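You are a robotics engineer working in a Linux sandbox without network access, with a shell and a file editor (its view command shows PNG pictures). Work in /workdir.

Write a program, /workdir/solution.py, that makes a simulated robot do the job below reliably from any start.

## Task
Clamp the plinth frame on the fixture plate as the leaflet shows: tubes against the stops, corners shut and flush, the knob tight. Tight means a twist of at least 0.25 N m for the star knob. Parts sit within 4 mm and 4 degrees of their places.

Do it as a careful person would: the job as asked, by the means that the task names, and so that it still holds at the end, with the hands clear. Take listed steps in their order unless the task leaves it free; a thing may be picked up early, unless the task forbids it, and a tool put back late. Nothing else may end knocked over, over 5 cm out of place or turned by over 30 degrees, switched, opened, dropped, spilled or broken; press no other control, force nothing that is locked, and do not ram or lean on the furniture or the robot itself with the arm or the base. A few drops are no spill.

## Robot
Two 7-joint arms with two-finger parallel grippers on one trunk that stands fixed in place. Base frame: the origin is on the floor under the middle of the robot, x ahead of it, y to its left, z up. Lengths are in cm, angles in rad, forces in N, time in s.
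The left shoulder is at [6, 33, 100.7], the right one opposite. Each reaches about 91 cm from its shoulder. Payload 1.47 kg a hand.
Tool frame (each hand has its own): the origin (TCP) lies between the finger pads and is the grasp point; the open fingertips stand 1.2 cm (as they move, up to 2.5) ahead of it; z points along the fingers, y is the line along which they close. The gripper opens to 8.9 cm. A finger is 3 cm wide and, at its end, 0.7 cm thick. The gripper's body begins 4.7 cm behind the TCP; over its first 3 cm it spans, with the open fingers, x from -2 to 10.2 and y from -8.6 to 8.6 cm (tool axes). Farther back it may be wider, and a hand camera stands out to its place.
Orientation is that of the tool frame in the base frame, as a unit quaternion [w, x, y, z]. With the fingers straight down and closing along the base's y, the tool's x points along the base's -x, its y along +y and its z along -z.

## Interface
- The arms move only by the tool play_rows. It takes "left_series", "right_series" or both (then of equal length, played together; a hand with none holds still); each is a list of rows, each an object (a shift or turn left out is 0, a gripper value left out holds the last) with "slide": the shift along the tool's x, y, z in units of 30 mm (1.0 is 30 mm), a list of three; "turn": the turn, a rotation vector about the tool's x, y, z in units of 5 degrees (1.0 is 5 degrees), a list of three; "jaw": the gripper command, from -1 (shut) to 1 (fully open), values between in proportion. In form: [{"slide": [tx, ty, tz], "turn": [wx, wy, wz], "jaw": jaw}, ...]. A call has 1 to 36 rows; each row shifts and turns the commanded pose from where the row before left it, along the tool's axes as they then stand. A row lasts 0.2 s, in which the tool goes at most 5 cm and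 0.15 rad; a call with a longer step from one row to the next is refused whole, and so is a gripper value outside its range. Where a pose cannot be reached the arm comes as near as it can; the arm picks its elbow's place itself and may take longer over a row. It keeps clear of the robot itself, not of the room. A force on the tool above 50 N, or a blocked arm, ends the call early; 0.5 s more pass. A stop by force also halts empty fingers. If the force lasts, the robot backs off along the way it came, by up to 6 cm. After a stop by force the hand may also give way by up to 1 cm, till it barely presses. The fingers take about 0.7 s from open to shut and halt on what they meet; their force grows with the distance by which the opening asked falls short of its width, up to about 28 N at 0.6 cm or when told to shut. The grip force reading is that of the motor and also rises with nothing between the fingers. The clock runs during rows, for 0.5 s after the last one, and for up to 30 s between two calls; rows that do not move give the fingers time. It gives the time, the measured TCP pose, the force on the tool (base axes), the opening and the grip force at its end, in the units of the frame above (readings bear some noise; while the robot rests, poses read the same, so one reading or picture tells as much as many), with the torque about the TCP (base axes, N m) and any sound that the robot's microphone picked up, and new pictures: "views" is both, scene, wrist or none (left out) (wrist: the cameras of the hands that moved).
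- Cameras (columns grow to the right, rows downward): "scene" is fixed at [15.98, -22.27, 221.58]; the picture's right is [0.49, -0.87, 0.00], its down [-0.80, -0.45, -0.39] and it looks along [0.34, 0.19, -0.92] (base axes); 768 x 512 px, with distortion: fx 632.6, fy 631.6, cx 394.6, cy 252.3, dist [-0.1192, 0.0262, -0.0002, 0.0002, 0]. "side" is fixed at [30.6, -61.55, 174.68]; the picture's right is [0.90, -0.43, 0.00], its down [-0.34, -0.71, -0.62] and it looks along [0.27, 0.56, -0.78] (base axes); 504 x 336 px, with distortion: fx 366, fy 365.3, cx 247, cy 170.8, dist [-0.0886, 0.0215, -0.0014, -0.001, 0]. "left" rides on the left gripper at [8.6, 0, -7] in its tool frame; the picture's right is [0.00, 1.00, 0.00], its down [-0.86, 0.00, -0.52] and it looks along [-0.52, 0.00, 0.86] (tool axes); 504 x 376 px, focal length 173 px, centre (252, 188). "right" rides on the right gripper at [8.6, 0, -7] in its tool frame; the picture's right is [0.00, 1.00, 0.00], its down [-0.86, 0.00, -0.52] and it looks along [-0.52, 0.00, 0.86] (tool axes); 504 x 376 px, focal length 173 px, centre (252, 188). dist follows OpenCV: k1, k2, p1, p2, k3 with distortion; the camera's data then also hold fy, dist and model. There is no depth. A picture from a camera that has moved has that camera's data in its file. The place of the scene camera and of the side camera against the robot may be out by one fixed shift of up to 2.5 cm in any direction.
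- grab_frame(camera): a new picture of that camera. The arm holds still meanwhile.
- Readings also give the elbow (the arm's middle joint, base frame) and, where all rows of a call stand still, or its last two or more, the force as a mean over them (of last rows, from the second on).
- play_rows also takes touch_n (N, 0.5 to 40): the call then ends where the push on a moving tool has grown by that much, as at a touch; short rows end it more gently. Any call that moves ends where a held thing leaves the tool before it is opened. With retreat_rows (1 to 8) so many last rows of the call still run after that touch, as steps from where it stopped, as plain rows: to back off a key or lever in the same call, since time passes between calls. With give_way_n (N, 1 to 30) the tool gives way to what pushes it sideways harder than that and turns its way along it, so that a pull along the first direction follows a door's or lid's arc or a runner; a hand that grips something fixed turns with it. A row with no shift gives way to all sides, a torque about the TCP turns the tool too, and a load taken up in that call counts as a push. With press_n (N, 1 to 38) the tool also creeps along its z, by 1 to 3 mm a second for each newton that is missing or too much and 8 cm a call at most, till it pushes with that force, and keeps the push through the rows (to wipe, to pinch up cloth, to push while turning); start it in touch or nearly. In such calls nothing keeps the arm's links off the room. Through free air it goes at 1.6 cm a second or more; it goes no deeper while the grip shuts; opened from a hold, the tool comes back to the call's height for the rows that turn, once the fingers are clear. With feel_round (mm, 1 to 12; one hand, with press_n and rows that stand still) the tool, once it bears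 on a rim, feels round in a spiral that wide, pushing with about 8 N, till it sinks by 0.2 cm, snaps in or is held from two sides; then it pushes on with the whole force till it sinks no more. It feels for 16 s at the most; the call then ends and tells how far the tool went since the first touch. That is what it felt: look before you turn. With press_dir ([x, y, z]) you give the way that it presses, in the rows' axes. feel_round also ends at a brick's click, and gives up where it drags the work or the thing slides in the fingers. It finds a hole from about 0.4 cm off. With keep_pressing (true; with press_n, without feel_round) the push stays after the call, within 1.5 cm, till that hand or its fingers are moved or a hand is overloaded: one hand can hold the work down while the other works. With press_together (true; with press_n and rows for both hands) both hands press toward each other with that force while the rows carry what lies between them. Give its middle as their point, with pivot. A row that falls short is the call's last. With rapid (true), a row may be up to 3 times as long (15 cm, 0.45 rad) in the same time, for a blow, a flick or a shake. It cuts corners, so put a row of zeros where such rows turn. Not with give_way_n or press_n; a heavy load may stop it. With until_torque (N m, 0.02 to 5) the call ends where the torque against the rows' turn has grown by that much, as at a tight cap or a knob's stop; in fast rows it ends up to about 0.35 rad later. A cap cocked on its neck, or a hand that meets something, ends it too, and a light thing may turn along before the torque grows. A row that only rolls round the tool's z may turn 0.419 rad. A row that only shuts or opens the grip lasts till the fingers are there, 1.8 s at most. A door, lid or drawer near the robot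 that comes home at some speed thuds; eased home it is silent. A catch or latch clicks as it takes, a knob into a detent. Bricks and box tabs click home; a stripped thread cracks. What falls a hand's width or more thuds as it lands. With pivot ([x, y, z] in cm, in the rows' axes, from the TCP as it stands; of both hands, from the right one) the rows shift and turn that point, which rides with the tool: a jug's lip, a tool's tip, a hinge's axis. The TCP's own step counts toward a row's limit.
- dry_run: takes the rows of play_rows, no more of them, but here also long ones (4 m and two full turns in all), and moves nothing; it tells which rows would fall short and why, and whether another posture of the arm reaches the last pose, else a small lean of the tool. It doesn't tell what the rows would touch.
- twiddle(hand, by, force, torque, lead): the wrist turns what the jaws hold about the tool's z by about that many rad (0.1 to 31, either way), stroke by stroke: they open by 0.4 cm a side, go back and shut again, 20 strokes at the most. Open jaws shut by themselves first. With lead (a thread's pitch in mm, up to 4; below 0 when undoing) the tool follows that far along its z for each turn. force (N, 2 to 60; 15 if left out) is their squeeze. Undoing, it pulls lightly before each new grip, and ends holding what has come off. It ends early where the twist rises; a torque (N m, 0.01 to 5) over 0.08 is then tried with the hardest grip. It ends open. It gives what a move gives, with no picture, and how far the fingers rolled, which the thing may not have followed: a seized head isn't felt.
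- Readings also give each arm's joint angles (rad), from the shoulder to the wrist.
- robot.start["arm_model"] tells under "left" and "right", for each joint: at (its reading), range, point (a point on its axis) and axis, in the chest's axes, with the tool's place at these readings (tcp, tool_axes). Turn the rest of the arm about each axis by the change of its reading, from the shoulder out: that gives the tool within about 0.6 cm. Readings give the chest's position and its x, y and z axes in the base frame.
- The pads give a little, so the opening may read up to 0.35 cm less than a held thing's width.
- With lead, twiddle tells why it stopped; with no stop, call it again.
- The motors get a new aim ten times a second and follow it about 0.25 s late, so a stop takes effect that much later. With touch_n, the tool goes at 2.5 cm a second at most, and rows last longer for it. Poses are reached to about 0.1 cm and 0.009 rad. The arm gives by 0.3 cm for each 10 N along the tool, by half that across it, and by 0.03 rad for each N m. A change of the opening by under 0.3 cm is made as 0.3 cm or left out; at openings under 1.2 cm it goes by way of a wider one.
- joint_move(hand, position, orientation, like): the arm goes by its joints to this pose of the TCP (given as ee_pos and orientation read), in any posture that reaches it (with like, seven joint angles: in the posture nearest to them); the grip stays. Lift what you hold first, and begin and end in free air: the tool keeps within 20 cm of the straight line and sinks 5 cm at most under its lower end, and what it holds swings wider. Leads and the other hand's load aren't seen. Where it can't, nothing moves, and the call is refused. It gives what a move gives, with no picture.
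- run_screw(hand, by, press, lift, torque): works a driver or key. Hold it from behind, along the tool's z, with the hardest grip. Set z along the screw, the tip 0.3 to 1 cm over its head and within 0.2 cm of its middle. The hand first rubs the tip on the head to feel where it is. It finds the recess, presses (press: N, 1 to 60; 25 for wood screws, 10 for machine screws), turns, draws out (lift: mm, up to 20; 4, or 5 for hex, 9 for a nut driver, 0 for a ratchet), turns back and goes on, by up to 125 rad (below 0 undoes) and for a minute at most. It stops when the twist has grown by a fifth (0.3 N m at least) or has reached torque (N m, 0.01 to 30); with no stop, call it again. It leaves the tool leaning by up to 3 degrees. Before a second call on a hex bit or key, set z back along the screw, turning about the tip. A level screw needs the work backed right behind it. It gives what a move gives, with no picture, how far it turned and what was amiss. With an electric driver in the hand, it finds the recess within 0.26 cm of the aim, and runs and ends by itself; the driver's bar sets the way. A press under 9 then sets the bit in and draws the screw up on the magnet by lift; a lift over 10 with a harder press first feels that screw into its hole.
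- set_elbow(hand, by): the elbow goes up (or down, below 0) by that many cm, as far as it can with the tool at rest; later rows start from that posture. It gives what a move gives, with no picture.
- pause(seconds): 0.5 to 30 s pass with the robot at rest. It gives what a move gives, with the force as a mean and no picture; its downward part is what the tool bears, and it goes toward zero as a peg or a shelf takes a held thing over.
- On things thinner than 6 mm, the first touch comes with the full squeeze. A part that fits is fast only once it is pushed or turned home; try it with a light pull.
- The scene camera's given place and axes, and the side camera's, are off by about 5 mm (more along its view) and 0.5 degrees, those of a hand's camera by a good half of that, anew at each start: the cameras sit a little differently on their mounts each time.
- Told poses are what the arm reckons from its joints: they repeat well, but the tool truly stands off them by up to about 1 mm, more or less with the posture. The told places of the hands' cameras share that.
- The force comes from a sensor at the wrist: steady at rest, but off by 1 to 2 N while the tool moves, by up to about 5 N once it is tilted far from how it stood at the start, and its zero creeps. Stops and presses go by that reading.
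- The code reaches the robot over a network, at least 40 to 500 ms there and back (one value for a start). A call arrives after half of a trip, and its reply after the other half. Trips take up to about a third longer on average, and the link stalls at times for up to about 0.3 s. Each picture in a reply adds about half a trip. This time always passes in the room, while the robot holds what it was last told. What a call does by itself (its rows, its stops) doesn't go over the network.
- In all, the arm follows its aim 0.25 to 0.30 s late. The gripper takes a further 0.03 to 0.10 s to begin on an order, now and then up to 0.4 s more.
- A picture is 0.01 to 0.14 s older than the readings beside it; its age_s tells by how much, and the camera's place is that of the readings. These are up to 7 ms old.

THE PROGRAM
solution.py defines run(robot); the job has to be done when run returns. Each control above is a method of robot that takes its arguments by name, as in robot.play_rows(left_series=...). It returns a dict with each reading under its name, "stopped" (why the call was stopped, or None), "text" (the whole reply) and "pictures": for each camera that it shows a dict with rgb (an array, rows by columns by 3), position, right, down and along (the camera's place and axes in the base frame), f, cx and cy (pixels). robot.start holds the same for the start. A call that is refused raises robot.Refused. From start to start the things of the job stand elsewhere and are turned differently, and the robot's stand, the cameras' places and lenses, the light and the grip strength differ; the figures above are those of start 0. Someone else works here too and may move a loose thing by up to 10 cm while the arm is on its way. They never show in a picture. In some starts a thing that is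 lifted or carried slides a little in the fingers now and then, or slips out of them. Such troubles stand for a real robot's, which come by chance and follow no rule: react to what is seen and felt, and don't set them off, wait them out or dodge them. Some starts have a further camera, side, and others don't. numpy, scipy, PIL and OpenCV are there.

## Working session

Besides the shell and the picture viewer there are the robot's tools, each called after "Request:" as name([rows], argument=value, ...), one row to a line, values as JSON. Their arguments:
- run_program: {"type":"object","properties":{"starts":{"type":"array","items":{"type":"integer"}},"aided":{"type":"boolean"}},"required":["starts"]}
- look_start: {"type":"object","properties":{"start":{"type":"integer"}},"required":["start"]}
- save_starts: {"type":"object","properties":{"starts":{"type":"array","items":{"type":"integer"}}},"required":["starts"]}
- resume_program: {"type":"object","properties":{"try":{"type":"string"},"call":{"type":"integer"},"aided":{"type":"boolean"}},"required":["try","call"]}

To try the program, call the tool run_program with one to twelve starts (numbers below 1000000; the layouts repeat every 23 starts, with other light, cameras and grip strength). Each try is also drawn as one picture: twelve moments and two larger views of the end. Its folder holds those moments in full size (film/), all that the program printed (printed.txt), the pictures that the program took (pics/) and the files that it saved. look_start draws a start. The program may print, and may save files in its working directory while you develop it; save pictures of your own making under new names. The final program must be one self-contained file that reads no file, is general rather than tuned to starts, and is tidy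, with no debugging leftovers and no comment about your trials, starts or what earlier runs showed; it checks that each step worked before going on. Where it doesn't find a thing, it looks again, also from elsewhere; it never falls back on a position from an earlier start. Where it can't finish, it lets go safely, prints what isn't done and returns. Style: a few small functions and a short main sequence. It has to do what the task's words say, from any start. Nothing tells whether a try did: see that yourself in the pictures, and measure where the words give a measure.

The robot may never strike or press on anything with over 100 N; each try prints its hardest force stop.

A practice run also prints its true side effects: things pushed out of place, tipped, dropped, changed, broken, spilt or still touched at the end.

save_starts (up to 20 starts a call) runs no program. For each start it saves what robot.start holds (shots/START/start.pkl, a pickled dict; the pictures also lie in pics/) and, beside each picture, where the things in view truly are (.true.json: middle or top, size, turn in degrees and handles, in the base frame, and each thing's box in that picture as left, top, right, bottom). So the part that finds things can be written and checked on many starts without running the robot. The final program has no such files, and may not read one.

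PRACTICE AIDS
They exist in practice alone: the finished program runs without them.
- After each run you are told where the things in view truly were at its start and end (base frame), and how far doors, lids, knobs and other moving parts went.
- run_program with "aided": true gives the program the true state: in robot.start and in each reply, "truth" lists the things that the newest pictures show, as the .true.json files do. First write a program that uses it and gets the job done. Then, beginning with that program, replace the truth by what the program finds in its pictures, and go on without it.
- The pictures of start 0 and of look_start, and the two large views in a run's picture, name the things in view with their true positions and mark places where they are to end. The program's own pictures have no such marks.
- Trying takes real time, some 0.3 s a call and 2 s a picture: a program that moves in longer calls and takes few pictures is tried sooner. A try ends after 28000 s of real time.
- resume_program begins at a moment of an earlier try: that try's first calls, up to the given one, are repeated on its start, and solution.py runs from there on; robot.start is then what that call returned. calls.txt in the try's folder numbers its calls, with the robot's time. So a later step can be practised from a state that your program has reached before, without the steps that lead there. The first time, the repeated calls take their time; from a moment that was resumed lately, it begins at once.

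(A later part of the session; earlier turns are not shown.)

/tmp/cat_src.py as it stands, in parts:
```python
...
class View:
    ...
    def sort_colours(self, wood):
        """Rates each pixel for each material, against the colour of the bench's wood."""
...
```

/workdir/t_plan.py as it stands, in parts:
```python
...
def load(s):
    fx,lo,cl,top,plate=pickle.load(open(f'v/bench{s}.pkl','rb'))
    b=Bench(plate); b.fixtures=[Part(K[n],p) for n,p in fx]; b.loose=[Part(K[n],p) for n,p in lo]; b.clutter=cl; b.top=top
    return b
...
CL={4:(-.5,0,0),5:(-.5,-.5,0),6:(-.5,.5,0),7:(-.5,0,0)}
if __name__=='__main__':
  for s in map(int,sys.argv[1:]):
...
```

Request:
run_program(starts=[3,7,15], aided=true)

```text
start 3: the program ran to its end; ended at 652 s after 246 calls; force stops 0; side effects: none; picture: runs/014_start3/film.png
truly, at the start (base frame, cm): locating stop middle [69.2, -20.7, 76.9], turned -90.0 degrees; locating stop middle [73.0, -12.6, 76.5], turned 92.0 degrees; locating stop middle [69.2, -26.3, 76.9], turned -90.0 degrees; locating stop middle [80.2, -21.8, 76.5], turned -83.0 degrees; long tube middle [49.8, 26.1, 75.0], turned -176.0 degrees; short tube middle [54.7, 40.5, 75.0], turned -58.0 degrees; short tube middle [78.4, 39.5, 75.0], turned 175.0 degrees; long tube middle [66.4, 31.2, 75.0], turned 0.0 degrees; clamp bar middle [48.8, -19.6, 74.6], turned -163.0 degrees; star knob middle [56.9, -19.2, 75.3], turned -127.0 degrees
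truly, at the end (base frame, cm): locating stop middle [69.0, 13.5, 78.5], turned -76.0 degrees; locating stop middle [64.0, -6.5, 78.5], turned 88.0 degrees; locating stop middle [69.0, -1.5, 78.5], turned -60.0 degrees; locating stop middle [64.0, 18.5, 78.5], turned -32.0 degrees; long tube middle [56.4, 5.9, 79.0], turned 90.0 degrees; short tube middle [61.6, 16.3, 79.0], turned 180.0 degrees; short tube middle [61.6, -4.3, 79.0], turned -180.0 degrees; long tube middle [66.8, 5.8, 79.0], turned -90.0 degrees; clamp bar middle [61.6, 5.9, 80.6], turned -90.0 degrees; star knob middle [61.5, 6.0, 82.5], turned -93.0 degrees; ball handle middle [61.5, 47.0, 76.5], turned -90.0 degrees; push cap middle [55.5, 47.5, 74.8], turned -90.0 degrees; angle stop middle [68.5, 46.0, 76.5], turned -90.0 degrees; bending lever middle [60.7, 53.5, 76.2], turned 0.0 degrees; tall stop middle [73.5, 46.0, 77.3], turned -90.0 degrees; short stop rack middle [71.0, 46.0, 75.0], turned -90.0 degrees

start 7: the program ran to its end; ended at 603 s after 233 calls; force stops 0; side effects: none; picture: runs/014_start7/film.png
truly, at the start (base frame, cm): locating stop middle [66.0, -12.9, 76.9], turned -77.0 degrees; locating stop middle [71.5, -11.6, 76.9], turned -77.0 degrees; locating stop middle [67.9, -25.6, 76.5], turned -105.0 degrees; locating stop middle [91.0, -23.2, 76.5], turned 80.0 degrees; long tube middle [57.6, 25.7, 75.0], turned -7.0 degrees; short tube middle [48.5, 39.2, 75.0], turned 164.0 degrees; short tube middle [81.7, 38.5, 75.0], turned -142.0 degrees; long tube middle [67.2, 32.0, 75.0], turned 1.0 degrees; clamp bar middle [44.6, -13.2, 74.6], turned 42.0 degrees; star knob middle [55.1, -20.4, 75.3], turned 126.0 degrees; square stop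 rack middle [69.4, -15.0, 75.2], turned -77.0 degrees
truly, at the end (base frame, cm): locating stop middle [69.0, 13.5, 78.5], turned -27.0 degrees; locating stop middle [64.0, 18.5, 78.5], turned -118.0 degrees; locating stop middle [69.0, -1.5, 78.5], turned -75.0 degrees; locating stop middle [64.0, -6.5, 78.5], turned 93.0 degrees; long tube middle [66.8, 6.0, 79.0], turned -90.0 degrees; short tube middle [61.6, 16.3, 79.0], turned 180.0 degrees; short tube middle [61.6, -4.3, 79.0], turned 180.0 degrees; long tube middle [56.5, 6.0, 79.0], turned -90.0 degrees; clamp bar middle [61.6, 6.1, 80.6], turned 90.0 degrees; star knob middle [61.5, 6.0, 82.5], turned 168.0 degrees; ball handle middle [61.5, 47.0, 76.5], turned -90.0 degrees; push cap middle [55.5, 47.5, 74.8], turned -90.0 degrees; angle stop middle [68.5, 46.0, 76.5], turned -90.0 degrees; bending lever middle [60.7, 53.5, 76.2], turned 0.0 degrees; tall stop middle [73.5, 46.0, 77.3], turned -90.0 degrees; short stop rack middle [71.0, 46.0, 75.0], turned -90.0 degrees

start 15: the program ran to its end; ended at 666 s after 263 calls; force stops 0; side effects: none; picture: runs/014_start15/film.png
truly, at the start (base frame, cm): locating stop middle [60.8, -14.8, 76.5], turned 179.0 degrees; locating stop middle [80.4, -23.8, 76.5], turned -31.0 degrees; locating stop middle [68.6, -32.9, 76.5], turned 100.0 degrees; locating stop middle [80.4, -33.9, 76.5], turned 132.0 degrees; long tube middle [62.0, 25.6, 75.0], turned -4.0 degrees; short tube middle [54.8, 37.6, 75.0], turned 32.0 degrees; short tube middle [68.7, 38.9, 75.0], turned 19.0 degrees; long tube middle [66.6, 31.8, 75.0], turned 1.0 degrees; clamp bar middle [63.1, -28.1, 74.6], turned -8.0 degrees; star knob middle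 [54.8, -23.9, 75.3], turned -82.0 degrees; push cap middle [55.5, 47.5, 74.8], turned -90.0 degrees; ball handle middle [61.5, 47.0, 76.5], turned -90.0 degrees
truly, at the end (base frame, cm): locating stop middle [69.0, 13.5, 78.5], turned -150.0 degrees; locating stop middle [64.0, -6.5, 78.5], turned -11.0 degrees; locating stop middle [69.0, -1.5, 78.5], turned 132.0 degrees; locating stop middle [64.0, 18.5, 78.5], turned -178.0 degrees; long tube middle [56.4, 6.1, 79.0], turned -90.0 degrees; short tube middle [61.6, 16.3, 79.0], turned 0.0 degrees; short tube middle [61.6, -4.3, 79.0], turned 1.0 degrees; long tube middle [66.8, 6.0, 79.0], turned -90.0 degrees; clamp bar middle [61.4, 6.1, 80.6], turned -90.0 degrees; star knob middle [61.5, 6.0, 82.5], turned -73.0 degrees; ball handle middle [61.5, 47.0, 76.5], turned -90.0 degrees; push cap middle [55.5, 47.5, 74.8], turned -90.0 degrees; angle stop middle [68.5, 46.0, 76.5], turned -90.0 degrees; bending lever middle [60.7, 53.5, 76.2], turned 0.0 degrees; tall stop middle [73.5, 46.0, 77.3], turned -90.0 degrees; short stop rack middle [71.0, 46.0, 75.0], turned -90.0 degrees
TROUBLE the fingers met something on the way to the long tube
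```

```bash
cd /workdir; for s in 3 7 15; do echo "--- $s"; grep -E '^==|SEEN|INHAND|INSPECT|TROUBLE|out of reach|REFUSED' runs/014_start$s/log.txt | cut -c1-150; done
```

```text
--- 3
== fit locating stop back right stop cost 0.2 right at [ 68.7 -26.2  79.5] [-0. 10. -0.] w2.5
  SEEN approach locating stop score 0.96 moved 0.22 err [ 0.05 -0.11  0.  ] 0.0 tilt 0
  INHAND 016_r_fit locating stop off(tool axes) [-0.01 -0.01  0.06] yaw -60.0 tilt 0
  INSPECT back right stop score 0.92 off [-0.12  0.07] 0.0 | err [-0.12  0.07  0.  ] 0.0 tilt 0
== fit locating stop back left stop cost 1.5 right at [ 68.4 -20.9  79.7] [15. 20. -0.] w2.5
  SEEN approach locating stop score 0.95 moved 0.13 err [ 0.12 -0.1   0.  ] 0.0 tilt 0
  INHAND 019_r_fit locating stop off(tool axes) [-0.26  0.    0.13] yaw -75.0 tilt 0
  INSPECT back left stop score 0.87 off [-0.1  -0.05] 0.0 | err [-0.1  -0.05  0.  ] 0.0 tilt 0
== fit locating stop left stop cost 1.3 right at [ 79.2 -21.8  79.3] [-0. 20. -0.] w2.5
  SEEN approach locating stop score 0.94 moved 0.20 err [ 0.03 -0.    0.  ] 0.0 tilt 0
  INHAND 022_r_fit locating stop off(tool axes) [-0.22  0.04  0.45] yaw -38.0 tilt 1
  INSPECT left stop score 0.84 off [-0.03 -0.1 ] 0.0 | err [-0.03 -0.1   0.  ] 0.0 tilt 0
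== fit locating stop right stop cost 0.2 right at [ 72.4 -12.8  79.1] [30. 10. -0.] w2.5
  SEEN approach locating stop score 0.95 moved 0.23 err [0.01 0.05 0.  ] 0.0 tilt 0
  INHAND 025_r_fit locating stop off(tool axes) [-0.13 -0.11 -0.  ] yaw 92.0 tilt 0
  INSPECT right stop score 0.85 off [-0.05  0.12] 0.0 | err [-0.05  0.12  0.  ] 0.0 tilt 0
== fit long tube back tube cost 0.5 left at [67.5 31.2 76.8] [ 0. -0. -0.] w2.0
  SEEN approach long tube score 0.90 moved 0.09 err [-0.2  -0.02  0.  ] 0.4 tilt 0
  INHAND 028_l_fit long tube off(tool axes) [0.12 0.06 0.07] yaw -90.0 tilt 0
  INSPECT back tube score 0.93 off [-0.05 -0.15] 0.0 | err [-0.1   0.05  0.  ] 0.0 tilt 0
== fit short tube left tube cost 1.9 left at [56.  38.2 77.1] [122.  10.  -0.] w2.0
  SEEN approach short tube score 0.97 moved 0.04 err [-0.03 -0.11  0.  ] -0.3 tilt 0
  INHAND 031_l_fit short tube off(tool axes) [-0.02 -0.04 -0.03] yaw -180.0 tilt 1
  INSPECT left tube score 0.93 off [0.03 0.07] -1.3 | err [0.03 0.02 0.  ] -0.3 tilt 0
== set_aside short tube  cost 3.2 left at [77.9 39.5 77.1] [-5. 10. -0.] w2.0
  SEEN approach short tube score 0.88 moved 0.05 err [-0.06  0.    0.  ] -1.0 tilt 0
== fit short tube right tube cost 0.6 left at [44.1  7.2 76.8] [-45.  -0.  -0.] w2.0
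  SEEN approach short tube score 0.92 moved 0.04 err [-0.1  -0.04  0.  ] 0.3 tilt 0
  INHAND 037_l_fit short tube off(tool axes) [-0.   -0.02  0.07] yaw -180.0 tilt 0
  INSPECT right tube score 0.93 off [-0.05  0.  ] 0.2 | err [-0.05  0.05  0.  ] 0.2 tilt 0
== fit long tube front tube cost 0.3 left at [50.9 26.1 76.8] [ 4. -0. -0.] w2.0
  SEEN approach long tube score 0.96 moved 0.06 err [-0.08 -0.06  0.  ] -0.4 tilt 0
  INHAND 040_l_fit long tube off(tool axes) [ 0.03 -0.01  0.04] yaw 90.0 tilt 0
  INSPECT front tube score 0.95 off [-0.02 -0.1 ] 0.1 | err [ 0.03 -0.    0.  ] 0.1 tilt 0
== fit clamp bar clamp bar cost 1.0 left at [ 48.6 -19.1  77. ] [-72.  10.  -0.] w2.5
  SEEN approach clamp bar score 0.96 moved 0.06 err [-0.11 -0.    0.  ] -0.1 tilt 0
  INHAND 043_l_fit clamp bar off(tool axes) [0.03 0.02 0.06] yaw -90.0 tilt 0
  INSPECT clamp bar score 0.93 off [ 0.02 -0.08] -0.3 | err [-0.08  0.02  0.  ] -0.3 tilt 0
== fit star knob star knob cost 0.4 right at [ 56.8 -19.2  77.3] [-6. -0. -0.] w3.7
  SEEN approach star knob score 0.96 moved 0.15 err [ 0.03 -0.04  0.05] 0.6 tilt 0
  INHAND 046_r_fit star knob off(tool axes) [-0.11 -0.01 -0.03] yaw -60.0 tilt 0
  INSPECT back right stop score 0.70 off [-0.12  0.08] 0.0 | err [-0.12  0.08  0.  ] 0.0 tilt 0
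  INSPECT back left stop score 0.63 off [-0.1  -0.05] 0.0 | err [-0.1  -0.05  0.  ] 0.0 tilt 0
  INSPECT left stop score 0.70 off [-0.   -0.08] 0.0 | err [-0.   -0.08  0.  ] 0.0 tilt 0
  INSPECT right stop score 0.71 off [-0.07  0.08] 0.0 | err [-0.07  0.08  0.  ] 0.0 tilt 0
  INSPECT back tube score 0.77 off [-0.03 -0.18] -0.1 | err [-0.08  0.02  0.  ] -0.1 tilt 0
  INSPECT left tube score 0.92 off [0.02 0.03] -1.1 | err [ 0.02 -0.02  0.  ] -1.1 tilt 0
  INSPECT right tube score 0.93 off [-0.05  0.02] -0.2 | err [-0.05  0.07  0.  ] -0.2 tilt 0
  INSPECT front tube score 0.80 off [-0.03 -0.08] 0.0 | err [0.02 0.02 0.  ] -0.0 tilt 0
  INSPECT clamp bar score 0.50 off [ 0.05 -0.1 ] -0.4 | err [-0.05 -0.    0.  ] -0.4 tilt 0
  INSPECT star knob score 0.87 off [-0.07  0.  ] 26.4 | err [-0.07  0.    0.05] -0.6 tilt 0
--- 7
== fit locating stop back right stop cost 0.2 right at [ 67.5 -25.6  79.1] [-0. 10. -0.] w2.5
  SEEN approach locating stop score 0.93 moved 0.10 err [ 0.08 -0.08  0.  ] 0.0 tilt 0
  INHAND 016_r_fit locating stop off(tool axes) [-0.06 -0.01 -0.01] yaw -75.0 tilt 0
  INSPECT back right stop score 0.86 off [-0.15  0.07] 0.0 | err [-0.15  0.07  0.  ] 0.0 tilt 0
== fit locating stop back left stop cost 1.3 left at [ 65.8 -12.4  79.7] [-60.  20.  -0.] w2.5
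  SEEN approach locating stop score 0.95 moved 0.16 err [0.09 0.24 0.  ] 0.0 tilt 0
  INHAND 019_l_fit locating stop off(tool axes) [ 0.01 -0.    0.21] yaw -27.0 tilt 0
  INSPECT back left stop score 0.66 off [-0.1  -0.02] 0.0 | err [-0.1  -0.02  0.  ] 0.0 tilt 0
== fit locating stop left stop cost 1.7 right at [ 71.4 -12.4  79.7] [90. 20. -0.] w2.5
  SEEN approach locating stop score 0.95 moved 0.14 err [0.   0.06 0.  ] 0.0 tilt 0
  INHAND 022_r_fit locating stop off(tool axes) [-0.15 -0.03  0.1 ] yaw -122.0 tilt 0
  INSPECT left stop score 0.78 off [-0.07 -0.1 ] 0.0 | err [-0.07 -0.1   0.  ] 0.0 tilt 0
== fit locating stop right stop cost 4.2 right at [ 89.3 -23.7  79.3] [15. 40. -0.] w2.5
  SEEN approach locating stop score 0.95 moved 0.04 err [-0.15 -0.    0.  ] 0.0 tilt 0
  INHAND 025_r_fit locating stop off(tool axes) [ 0.37 -0.05  0.14] yaw 96.0 tilt 0
  INSPECT right stop score 0.81 off [-0.08  0.08] 0.0 | err [-0.08  0.08  0.  ] 0.0 tilt 0
== fit long tube back tube cost 0.9 left at [57.1 25.8 77.1] [-6. 10. -0.] w2.0
  SEEN approach long tube score 0.91 moved 0.08 err [-0.06  0.14  0.  ] 0.3 tilt 0
  INHAND 028_l_fit long tube off(tool axes) [ 0.12 -0.02  0.29] yaw -90.0 tilt 0
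  INSPECT back tube score 0.93 off [-0.   -0.03] 0.1 | err [-0.05 -0.03  0.  ] 0.1 tilt 0
== fit short tube left tube cost 0.6 left at [46.4 39.9 76.8] [-17.  -0.  -0.] w2.0
  SEEN approach short tube score 0.91 moved 0.03 err [-0.    0.12  0.  ] -0.4 tilt 0
  INHAND 031_l_fit short tube off(tool axes) [0.11 0.08 0.  ] yaw -180.0 tilt 0
  INSPECT left tube score 0.92 off [-0.02  0.02] -0.4 | err [-0.02 -0.03  0.  ] -0.4 tilt 0
== fit short tube right tube cost 1.3 left at [79.9 37.2 77.2] [39. 20. -0.] w2.0
  SEEN approach short tube score 0.95 moved 0.02 err [-0.06  0.11  0.  ] 0.5 tilt 0
  INHAND 034_l_fit short tube off(tool axes) [-0.31  0.03  0.32] yaw 180.0 tilt 2
  INSPECT right tube score 0.88 off [-0.12  0.  ] -0.7 | err [-0.12  0.05  0.  ] -0.7 tilt 0
== fit long tube front tube cost 0.8 left at [66.7 32.1 77.1] [ 1. 10. -0.] w2.0
  SEEN approach long tube score 0.88 moved 0.12 err [-0.17  0.18  0.  ] 0.5 tilt 0
  INHAND 037_l_fit long tube off(tool axes) [0.12 0.18 0.13] yaw -90.0 tilt 0
  INSPECT front tube score 0.95 off [0.   0.03] -0.3 | err [-0.05  0.03  0.  ] -0.3 tilt 0
== fit clamp bar clamp bar cost 0.1 left at [ 44.6 -13.1  76.7] [-47.  -0.  -0.] w2.5
  SEEN approach clamp bar score 0.96 moved 0.14 err [-0.02  0.22  0.  ] 0.6 tilt 0
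  INHAND 040_l_fit clamp bar off(tool axes) [ 0.18  0.09 -0.02] yaw 90.0 tilt 0
  INSPECT clamp bar score 0.94 off [0.03 0.07] -0.3 | err [-0.07 -0.03  0.  ] -0.3 tilt 0
== fit star knob star knob cost 0.4 right at [ 55.  -20.3  77.3] [ 5. -0. -0.] w3.7
  SEEN approach star knob score 0.95 moved 0.24 err [ 0.14 -0.01  0.05] 0.0 tilt 0
  INHAND 043_r_fit star knob off(tool axes) [-0.2  -0.02 -0.06] yaw 180.0 tilt 0
  INSPECT back right stop score 0.63 off [-0.1   0.03] 0.0 | err [-0.1   0.03  0.  ] 0.0 tilt 0
  INSPECT back left stop score 0.57 off [-0.08  0.  ] 0.0 | err [-0.08  0.    0.  ] 0.0 tilt 0
  INSPECT left stop score 0.66 off [-0.   -0.07] 0.0 | err [-0.   -0.07  0.  ] 0.0 tilt 0
  INSPECT right stop score 0.69 off [-0.05  0.03] 0.0 | err [-0.05  0.03  0.  ] 0.0 tilt 0
  INSPECT back tube score 0.78 off [ 0.03 -0.  ] 0.1 | err [-0.02 -0.    0.  ] 0.1 tilt 0
  INSPECT left tube score 0.93 off [ 0.02 -0.02] -0.4 | err [ 0.02 -0.07  0.  ] -0.4 tilt 0
  INSPECT right tube score 0.84 off [-0.   -0.05] -0.4 | err [-0.  0.  0.] -0.4 tilt 0
  INSPECT front tube score 0.81 off [-0.02  0.02] -0.2 | err [-0.07  0.02  0.  ] -0.2 tilt 0
  INSPECT clamp bar score 0.52 off [0.03 0.02] -0.3 | err [-0.07 -0.08  0.  ] -0.3 tilt 0
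  INSPECT star knob score 0.90 off [-0.03  0.03] -10.9 | err [-0.03  0.03  0.05] 1.1 tilt 0
--- 15
== fit locating stop back right stop cost 0.2 right at [ 68.2 -32.8  79.1] [-0. 10. -0.] w2.5
  SEEN approach locating stop score 0.95 moved 0.12 err [0.07 0.06 0.  ] 0.0 tilt 0
  INHAND 016_r_fit locating stop off(tool axes) [-0.08 -0.04  0.04] yaw 130.0 tilt 0
  INSPECT back right stop score 0.87 off [-0.12  0.05] 0.0 | err [-0.12  0.05  0.  ] 0.0 tilt 0
== fit locating stop back left stop cost 0.6 left at [ 60.4 -14.4  79.1] [-45.  10.  -0.] w2.5
  SEEN approach locating stop score 0.96 moved 0.19 err [0.1  0.09 0.  ] 0.0 tilt 0
  INHAND 019_l_fit locating stop off(tool axes) [-0.01 -0.01  0.11] yaw -151.0 tilt 0
  INSPECT back left stop score 0.82 off [-0.07 -0.03] 0.0 | err [-0.07 -0.03  0.  ] 0.0 tilt 0
== fit locating stop left stop cost 1.3 right at [ 79.5 -33.7  79.3] [-0. 20. -0.] w2.5
  SEEN approach locating stop score 0.95 moved 0.05 err [-0.01  0.15  0.  ] 0.0 tilt 0
  INHAND 022_r_fit locating stop off(tool axes) [-0.24  0.02  0.28] yaw 178.0 tilt 1
  INSPECT left stop score 0.87 off [-0.05 -0.07] 0.0 | err [-0.05 -0.07  0.  ] 0.0 tilt 0
== fit locating stop right stop cost 0.9 right at [ 79.5 -23.7  79.3] [-0. 20. -0.] w2.5
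  SEEN approach locating stop score 0.95 moved 0.15 err [0.08 0.06 0.  ] 0.0 tilt 0
  INHAND 025_r_fit locating stop off(tool axes) [-0.18 -0.05  0.08] yaw 0.0 tilt 0
  INSPECT right stop score 0.82 off [-0.07  0.08] 0.0 | err [-0.07  0.08  0.  ] 0.0 tilt 0
== fit long tube back tube cost 0.5 left at [67.9 31.9 76.8] [ 1. -0. -0.] w2.0
  SEEN approach long tube score 0.87 moved 0.03 err [0.04 0.14 0.  ] -0.4 tilt 0
  INHAND 028_l_fit long tube off(tool axes) [-0.1   0.13  0.18] yaw -90.0 tilt 0
  INSPECT back tube score 0.92 off [-0.03  0.08] -0.2 | err [-0.08  0.08  0.  ] -0.2 tilt 0
== fit short tube left tube cost 0.1 left at [53.7 37.  76.8] [32. -0. -0.] w2.0
  SEEN approach short tube score 0.95 moved 0.04 err [0.14 0.16 0.  ] -0.7 tilt 0
  INHAND 031_l_fit short tube off(tool axes) [-0.22 -0.07  0.12] yaw 0.0 tilt 0
  INSPECT left tube score 0.89 off [ 0.07 -0.02] -0.4 | err [ 0.07 -0.07  0.  ] -0.4 tilt 0
== fit short tube right tube cost 2.2 left at [65.8 38.1 77.2] [19. 20. -0.] w2.0
  SEEN approach short tube score 0.95 moved 0.04 err [0.09 0.16 0.  ] -0.9 tilt 0
  INHAND 034_l_fit short tube off(tool axes) [-0.13 -0.07 -0.07] yaw 0.0 tilt 0
  INSPECT right tube score 0.92 off [-0.03 -0.08] 2.0 | err [-0.03  0.07  0.  ] 0.0 tilt 0
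== fit long tube front tube cost 1.5 left at [61.7 25.7 77.1] [-4. 10. -0.] w2.0
  SEEN approach long tube score 0.91 moved 0.03 err [0.1  0.11 0.  ] -0.1 tilt 0
TROUBLE the fingers met something on the way to the long tube
== fit long tube front tube cost 0.3 left at [57.9 27.5 76.8] [-4. -0. -0.] w2.0
  SEEN approach long tube score 0.89 moved 0.05 err [-0.04  0.11  0.  ] -0.3 tilt 0
  INHAND 048_l_fit long tube off(tool axes) [ 0.   -0.04  0.03] yaw -90.0 tilt 0
  INSPECT front tube score 0.95 off [-0.03  0.12] 0.1 | err [0.02 0.02 0.  ] 0.1 tilt 0
== fit clamp bar clamp bar cost 1.2 right at [ 62.9 -29.6  77. ] [82. 10. -0.] w2.5
  SEEN approach clamp bar score 0.96 moved 0.05 err [-0.04  0.09  0.  ] 0.4 tilt 0
  INHAND 051_r_fit clamp bar off(tool axes) [-0.11 -0.01 -0.06] yaw -90.0 tilt 0
  INSPECT clamp bar score 0.93 off [-0.12  0.05] 0.0 | err [-0.02 -0.05  0.  ] 0.0 tilt 0
== fit star knob star knob cost 0.5 right at [ 54.7 -23.8  77.3] [39. -0. -0.] w3.7
  SEEN approach star knob score 0.96 moved 0.08 err [-0.02  0.12  0.05] 0.5 tilt 0
  INHAND 054_r_fit star knob off(tool axes) [-0.04  0.03 -0.06] yaw -60.0 tilt 0
  INSPECT back right stop score 0.65 off [-0.1   0.03] 0.0 | err [-0.1   0.03  0.  ] 0.0 tilt 0
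  INSPECT back left stop score 0.65 off [-0.08 -0.02] 0.0 | err [-0.08 -0.02  0.  ] 0.0 tilt 0
  INSPECT left stop score 0.71 off [-0.02 -0.05] 0.0 | err [-0.02 -0.05  0.  ] 0.0 tilt 0
  INSPECT right stop score 0.68 off [-0.03  0.08] 0.0 | err [-0.03  0.08  0.  ] 0.0 tilt 0
  INSPECT back tube score 0.78 off [-0.03  0.1 ] 0.2 | err [-0.08  0.1   0.  ] 0.2 tilt 0
  INSPECT left tube score 0.86 off [0.12 0.02] 0.0 | err [ 0.12 -0.03  0.  ] 0.0 tilt 0
  INSPECT right tube score 0.93 off [ 0.02 -0.02] 0.9 | err [0.02 0.03 0.  ] -0.1 tilt 0
  INSPECT front tube score 0.80 off [-0.03  0.12] 0.0 | err [0.02 0.02 0.  ] 0.0 tilt 0
  INSPECT clamp bar score 0.51 off [-0.05  0.08] 0.3 | err [ 0.05 -0.02  0.  ] 0.3 tilt 0
  INSPECT star knob score 0.92 off [-0.03  0.02] -13.6 | err [-0.03  0.02  0.05] -0.6 tilt 0
```

```bash
cd /workdir; grep -B8 -A3 TROUBLE runs/014_start15/log.txt | cut -c1-200; grep -E 'thread|tighten' runs/014_start*/log.txt | grep -v '\.go' | cut -c10-220
```

```text
  [330] l inspect.inspect.grip [58.67 -4.52 89.  ] [-0.  20.   0.1] F[-0.1  0.4 -0.3] w8.88
  INSPECT right tube score 0.92 off [-0.03 -0.08] 2.0 | err [-0.03  0.07  0.  ] 0.0 tilt 0
== fit long tube front tube cost 1.5 left at [61.7 25.7 77.1] [-4. 10. -0.] w2.0
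  [340] l fit.take.approach.grip [55.97 41.95 96.92] [-0.  -0.1 -0.1] F[ 0.1  0.5 -0.3] w3.15
  [343] l fit.take.approach.travel [61.17 25.8  84.08] [-4. 10.  0.] F[-0.2  0.5 -0.1] w3.15
  SEEN approach long tube score 0.91 moved 0.03 err [0.1  0.11 0.  ] -0.1 tilt 0
  [344] l fit.take.approach.go [61.74 25.81 81.15] [-4.  10.1  0. ] F[-0.2  0.9 -0.3] w3.15
  [346] l fit.take [61.73 25.75 78.7 ] [-4. 10.  0.] F[-0.2  0.3 -0.2] w3.15 STOP stopped in row 8 (left hand): touch's line
TROUBLE the fingers met something on the way to the long tube
STOCK leaflet [77.6  5.1 74. ] 0.72 | leaflet [76.4 69.9 74. ] 0.65 | rack [ 72.  -23.4  74. ] 0.89 | long tube [56.7 27.6 74. ] 0.93 | clamp bar [ 63.1 -28.   74. ] 0.94 | star knob [ 54.7 -23.8  74.
== fit long tube front tube cost 0.3 left at [57.9 27.5 76.8] [-4. -0. -0.] w2.0
  [400] l fit.take.approach.grip [56.01 41.98 97.05] [-0.   0.1  0.2] F[ 0.   0.5 -0.7] w3.2
start15/log.txt:  [100] r fit.thread.touch [68.65 -1.66 81.14] [30.3 10.2 -0.3] F[ 1.2 -0.5  0.5] w2.48 STOP stopped in row 15 (right hand): touch's li
start15/log.txt:  [135] l fit.thread.touch [68.65 13.71 83.1 ] [-15.2   9.8   0. ] F[-0.8 -0.1 -0.3] w2.48 STOP stopped in row 7 (left hand): touch's line
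start15/log.txt:  [139] l fit.thread [68.58 13.62 81.2 ] [-15.1  10.3   0.1] F[-0.4 -0.3 -0.2] w2.48 STOP stopped in row 3 (left hand): it sank and bears again, or is held from two sides
start15/log.txt:  [172] r fit.thread.touch [63.32 17.91 81.3 ] [45.4 19.8 -0.3] F[1.1 1.  0.8] w2.48 STOP stopped in row 15 (right hand): touch's li
start15/log.txt:  [207] r fit.thread.touch [63.36 -6.87 81.39] [29.8 20.4  0.1] F[0.8 0.8 1. ] w2.48 STOP stopped in row 15 (right hand): touch's li
start15/log.txt:  [462] r fit.thread.touch [59.91  6.05 82.98] [ 0.4 10.1 -0.1] F[ 0.3 -0.1 -0.6] w2.48 STOP stopped in row 17 (right hand): touch's li
start15/log.txt:  [489] r fit.tighten.touch [61.5   6.01 85.29] [59.5  0.2  0. ] F[-1.6 -1.3  1.4] w3.73 STOP stopped in row 11 (right hand): touch's li
start15/log.txt:  [542] r fit.tighten [61.5   6.01 84.96] [-80.2  -0.    0.7] F[-0.5  0.   0.6] w5.52
start15/log.txt:  [604] r fit.tighten [61.48  5.97 84.75] [-40.4   0.6   0.5] F[-0.1  0.3  0.6] w5.52
start15/log.txt:  [651] r fit.tighten [61.5   6.   84.66] [47.6  0.2 -0.6] F[-0.1  0.   0.5] w5.52 STOP the twist at the wrist rose to the torque asked for
start15/log.txt:  [654] r fit.tighten.unfold [ 55.94 -42.1   97.03] [ 0.  -0.   0.1] F[-1.  -0.5  0.6] w5.52
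start3/log.txt:  [101] r fit.thread.touch [68.61 -1.72 81.15] [30.2  9.9 -0.2] F[ 0.6 -0.7  0. ] w2.5 STOP stopped in row 15 (right hand): touch's li
start3/log.txt:  [137] r fit.thread.touch [68.36 13.11 81.31] [29.8 20.5  0.1] F[ 1.  -0.5  0.9] w2.5 STOP stopped in row 15 (right hand): touch's li
start3/log.txt:  [169] r fit.thread.touch [63.34 17.8  81.23] [44.8 20.  -0. ] F[-0.2  0.4  0.8] w2.5 STOP stopped in row 15 (right hand): touch's li
start3/log.txt:  [202] r fit.thread.touch [63.76 -6.65 81.09] [29.9 10.  -0.4] F[ 0.  -0.1  0.2] w2.5 STOP stopped in row 15 (right hand): touch's li
start3/log.txt:  [442] l fit.thread.touch [61.08  5.93 83.07] [-0.5 10.1  0.2] F[-0.6 -0.2 -1.9] w2.5 STOP stopped in row 17 (left hand): touch's lin
start3/log.txt:  [473] r fit.tighten.touch [61.53  6.03 85.34] [59.8  0.   0.3] F[-0.9  1.   0.5] w3.71 STOP stopped in row 9 (right hand): touch's lin
start3/log.txt:  [525] r fit.tighten [61.51  6.03 85.03] [-79.6   0.7  -0.5] F[-0.9  0.2  0.3] w5.54
start3/log.txt:  [589] r fit.tighten [61.56  5.95 84.67] [-39.4   0.2  -0.8] F[-1.3  0.7  0.3] w5.54
start3/log.txt:  [637] r fit.tighten [61.52  6.   84.57] [28.1 -0.5 -0.1] F[-1.3  0.9  0.2] w5.54 STOP the twist at the wrist rose to the torque asked for
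start3/log.txt:  [640] r fit.tighten.unfold [ 55.9  -42.14  97.09] [-0.3  0.1  0.1] F[-1.7  0.2  0. ] w5.54
start7/log.txt:  [99] r fit.thread.touch [68.65 -1.7  81.05] [30.1  9.8 -0.2] F[ 0.1 -0.7 -0.5] w2.47 STOP stopped in row 15 (right hand): touch's li
start7/log.txt:  [136] l fit.thread.touch [68.53 13.68 81.48] [-15.1  20.   -0. ] F[ 0.5 -0.5  0.7] w2.47 STOP stopped in row 15 (left hand): touch's lin
start7/log.txt:  [169] r fit.thread.touch [63.4  17.86 81.35] [45.1 20.4 -0.1] F[1.7 0.3 0.1] w2.47 STOP stopped in row 15 (right hand): touch's li
start7/log.txt:  [203] r fit.thread.touch [62.63 -7.32 83.21] [30.1 40.1 -0. ] F[ 0.7 -0.7 -1.4] w2.47 STOP stopped in row 8 (right hand): touch's lin
start7/log.txt:  [209] r fit.thread [62.37 -7.53 81.16] [29.9 40.7  0.8] F[ 1.2  0.7 -1.2] w2.47 STOP stopped in row 3 (right hand): it sank and bears again, or is held from two sides
start7/log.txt:  [399] l fit.thread.touch [61.5   6.12 85.09] [-0.2  0.  -0.2] F[-0.1  0.1 -1.5] w2.47 STOP stopped in row 7 (left hand): touch's line
start7/log.txt:  [403] l fit.thread [61.36  6.09 82.72] [-0.2  0.5 -0.1] F[-0.1 -0.2 -1.3] w2.47 STOP stopped in row 3 (left hand): it sank and bears again, or is held from two sides
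start7/log.txt:  [433] r fit.tighten.touch [61.57  6.09 85.36] [60.1  0.3 -0.3] F[5.1 1.8 0.1] w3.72 STOP stopped in row 11 (right hand): touch's li
start7/log.txt:  [486] r fit.tighten [61.51  5.99 85.01] [-79.3   0.2  -0. ] F[ 0.2 -0.2 -0.3] w5.52
start7/log.txt:  [549] r fit.tighten [61.57  5.95 84.64] [-38.5   0.2  -0.2] F[ 0.4 -0.2 -0.6] w5.52
start7/log.txt:  [588] r fit.tighten [61.51  6.03 84.5 ] [-70.8   0.4   0.2] F[ 0.6  0.  -0.4] w5.52 STOP the twist at the wrist rose to the torque asked for
start7/log.txt:  [592] r fit.tighten.unfold [ 55.96 -42.01  97.05] [-0.   0.2  0.1] F[ 0.5  0.3 -0.1] w5.52
```

```bash
cd /workdir; sed -n '/right tube cost/,/INSPECT right tube/p' runs/014_start15/log.txt | cut -c1-170; sed -n '/left tube cost/,/INSPECT left tube/p' runs/014_start3/log.txt | cut -c1-170; cat > lp.py <<'EOF'
from dev import *
def loadview(f,g):
    d=pickle.load(open(f,'rb')); pic=dict(d['pic']); pic['rgb']=cv2.imdecode(pic['rgb'],1)[...,::-1].copy()
    v=g['View'](pic,d['tool'],d['opening'],d['mount'])
    if d['wood'] is not None: v.sort_colours(d['wood'])
    return v,d
if __name__=='__main__':
    import sys
    out,cols,sc=sys.argv[1],int(sys.argv[2]),float(sys.argv[3]); ims=[]
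    for f in sys.argv[4:]:
        im=cv2.imdecode(pickle.load(open(f,'rb'))['pic']['rgb'],1); im=cv2.resize(im,None,fx=sc,fy=sc,interpolation=cv2.INTER_CUBIC if sc>1 else cv2.INTER_AREA)
        cv2.putText(im,f[5:-4][:48],(3,12),0,0.4,(0,255,255),1); ims.append(im)
    while len(ims)%cols: ims.append(ims[0]*0)
    cv2.imwrite(out,np.vstack([np.hstack(ims[i:i+cols]) for i in range(0,len(ims),cols)]))
EOF
python3 lp.py v/m.png 2 1.5 runs/014_start15/035*.pkl runs/014_start15/055*.pkl runs/014_start15/034*.pkl runs/014_start15/028*.pkl
```

```text
== fit short tube right tube cost 2.2 left at [65.8 38.1 77.2] [19. 20. -0.] w2.0
  [295] l fit.take.approach.grip [50.79  6.15 90.65] [ 0.1 31.  -0.3] F[-0.3  0.5 -0.1] w3.24
  [299] l fit.take.approach.travel [64.94 37.76 83.95] [18.8 19.9 -0.4] F[-0.1  0.7  0. ] w3.24
  SEEN approach short tube score 0.95 moved 0.04 err [0.09 0.16 0.  ] -0.9 tilt 0
  [300] l fit.take.approach.go [66.01 38.08 81.23] [18.1 20.1 -0.4] F[ 0.2  0.3 -0.1] w3.24
  [302] l fit.take [65.92 38.03 77.16] [18.  20.  -0.3] F[0.  0.4 0. ] w3.24
  [303] l fit.take.grip [65.92 38.05 77.17] [18.  20.  -0.3] F[-0.1  0.6  0.1] w2.0
  [305] l fit.take.go [65.84 38.1  80.09] [18.  20.  -0.3] F[-0.3  0.8 -1.2] w2.0
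  [309] l fit.travel [57.98 -3.65 86.49] [-0.1 20.1 -0.2] F[ 0.   0.5 -0.5] w2.0
  INHAND 034_l_fit short tube off(tool axes) [-0.13 -0.07 -0.07] yaw 0.0 tilt 0
  [310] l fit.lay_tube.go [58.15 -3.61 81.93] [-0.1 20.  -0.2] F[ 0.   0.5 -1. ] w2.0
  [314] l fit.lay_tube.touch [58.14 -3.64 81.15] [-0.1 20.  -0.2] F[0.2 0.4 0.1] w2.0 STOP stopped in row 13 (left hand): touch's lin
  [314] l fit.lay_tube.go [58.1  -3.61 81.33] [-0.1 20.  -0.2] F[ 0.   0.7 -0.7] w2.0
  [319] l fit.lay_tube.touch [58.19 -4.34 81.26] [ 0.3 20.   0.1] F[-0.2  3.5 -0.4] w2.0
  [322] l fit.lay_tube.touch [58.66 -4.38 81.22] [ 0.3 19.8  0.2] F[-1.   2.7 -1.2] w2.0 STOP stopped in row 14 (left hand): touch's lin
  [324] l fit.lay_tube.touch [58.65 -4.39 81.21] [ 0.4 19.9  0.2] F[-2.4  3.5 -0.5] w2.0 STOP stopped in row 4 (left hand): touch's line
  [325] l fit.let_go.grip [58.63 -4.56 81.19] [-0.  20.   0.1] F[ 0.   0.1 -0.6] w3.2
  [326] l fit.let_go.go [58.66 -4.49 86.21] [-0.1 20.   0.1] F[-0.1  0.6 -0.1] w3.2
  [328] l inspect.inspect.travel [58.68 -4.52 89.01] [-0.  20.   0.1] F[ 0.   0.5 -0.2] w3.2
  [330] l inspect.inspect.grip [58.67 -4.52 89.  ] [-0.  20.   0.1] F[-0.1  0.4 -0.3] w8.88
  INSPECT right tube score 0.92 off [-0.03 -0.08] 2.0 | err [-0.03  0.07  0.  ] 0.0 tilt 0
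== fit short tube left tube cost 1.9 left at [56.  38.2 77.1] [122.  10.  -0.] w2.0
  [261] l fit.take.approach.grip [50.64  5.97 90.54] [ 0.2 31.4 -0.3] F[-0.3 -0.4  0. ] w3.24
  [267] l fit.take.approach.travel [56.37 37.75 84.  ] [121.9   9.8  -0.4] F[ 0.  -0.4  0.6] w3.24
  SEEN approach short tube score 0.97 moved 0.04 err [-0.03 -0.11  0.  ] -0.3 tilt 0
  [268] l fit.take.approach.go [56.08 38.18 81.07] [121.9   9.8  -0.4] F[ 0.1 -0.5 -0.2] w3.24
  [271] l fit.take [56.1  38.19 76.97] [121.8   9.8  -0.4] F[ 0.1 -0.5  0.2] w3.24
  [272] l fit.take.grip [56.08 38.17 76.98] [121.8   9.8  -0.3] F[-0.1 -0.5  0.4] w1.99
  [273] l fit.take.go [56.06 38.11 79.95] [121.8   9.8  -0.4] F[ 0.  -0.5 -0.7] w1.99
  [279] l fit.travel [58.38 15.66 86.12] [ 0.1 10.3 -0.2] F[-0.1 -0.4 -0.3] w1.99
  INHAND 031_l_fit short tube off(tool axes) [-0.02 -0.04 -0.03] yaw -180.0 tilt 1
  [280] l fit.lay_tube.go [58.41 15.64 81.93] [ 0.1 10.3 -0.1] F[ 0.  -0.5  0.1] w1.99
  [284] l fit.lay_tube.touch [58.38 15.63 80.98] [ 0.1 10.2 -0.1] F[ 0.  -0.2  0.3] w1.99 STOP stopped in row 13 (left hand): touch's lin
  [285] l fit.lay_tube.go [58.36 15.67 81.13] [ 0.1 10.2 -0.1] F[ 0.  -0.3 -0.4] w1.99
  [289] l fit.lay_tube.touch [58.39 16.33 81.15] [-0.3 10.3 -0.3] F[-0.1 -3.7 -0.3] w1.99
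  [293] l fit.lay_tube.touch [58.85 16.32 81.15] [-0.2 10.3 -0.3] F[ 0.3 -3.2 -0.5] w1.99 STOP stopped in row 16 (left hand): touch's lin
  [295] l fit.lay_tube.touch [58.93 16.33 80.99] [-0.3 10.4 -0.3] F[-0.3 -3.6  1.2] w1.99
  [296] l fit.let_go.grip [58.94 16.55 80.81] [ 0.1 10.  -0.1] F[ 0.  -0.3  0.5] w3.2
  [297] l fit.let_go.go [58.87 16.58 85.82] [ 0.1  9.9 -0.1] F[-0.2 -0.7  0. ] w3.2
  [299] l inspect.inspect.travel [58.9  16.57 89.  ] [ 0.1 10.  -0.1] F[ 0.2 -0.4  0.4] w3.2
  [300] l inspect.inspect.grip [58.89 16.57 88.99] [ 0.1 10.  -0.1] F[ 0.1 -0.3  0.4] w8.89
  INSPECT left tube score 0.93 off [0.03 0.07] -1.3 | err [0.03 0.02 0.  ] -0.3 tilt 0
```

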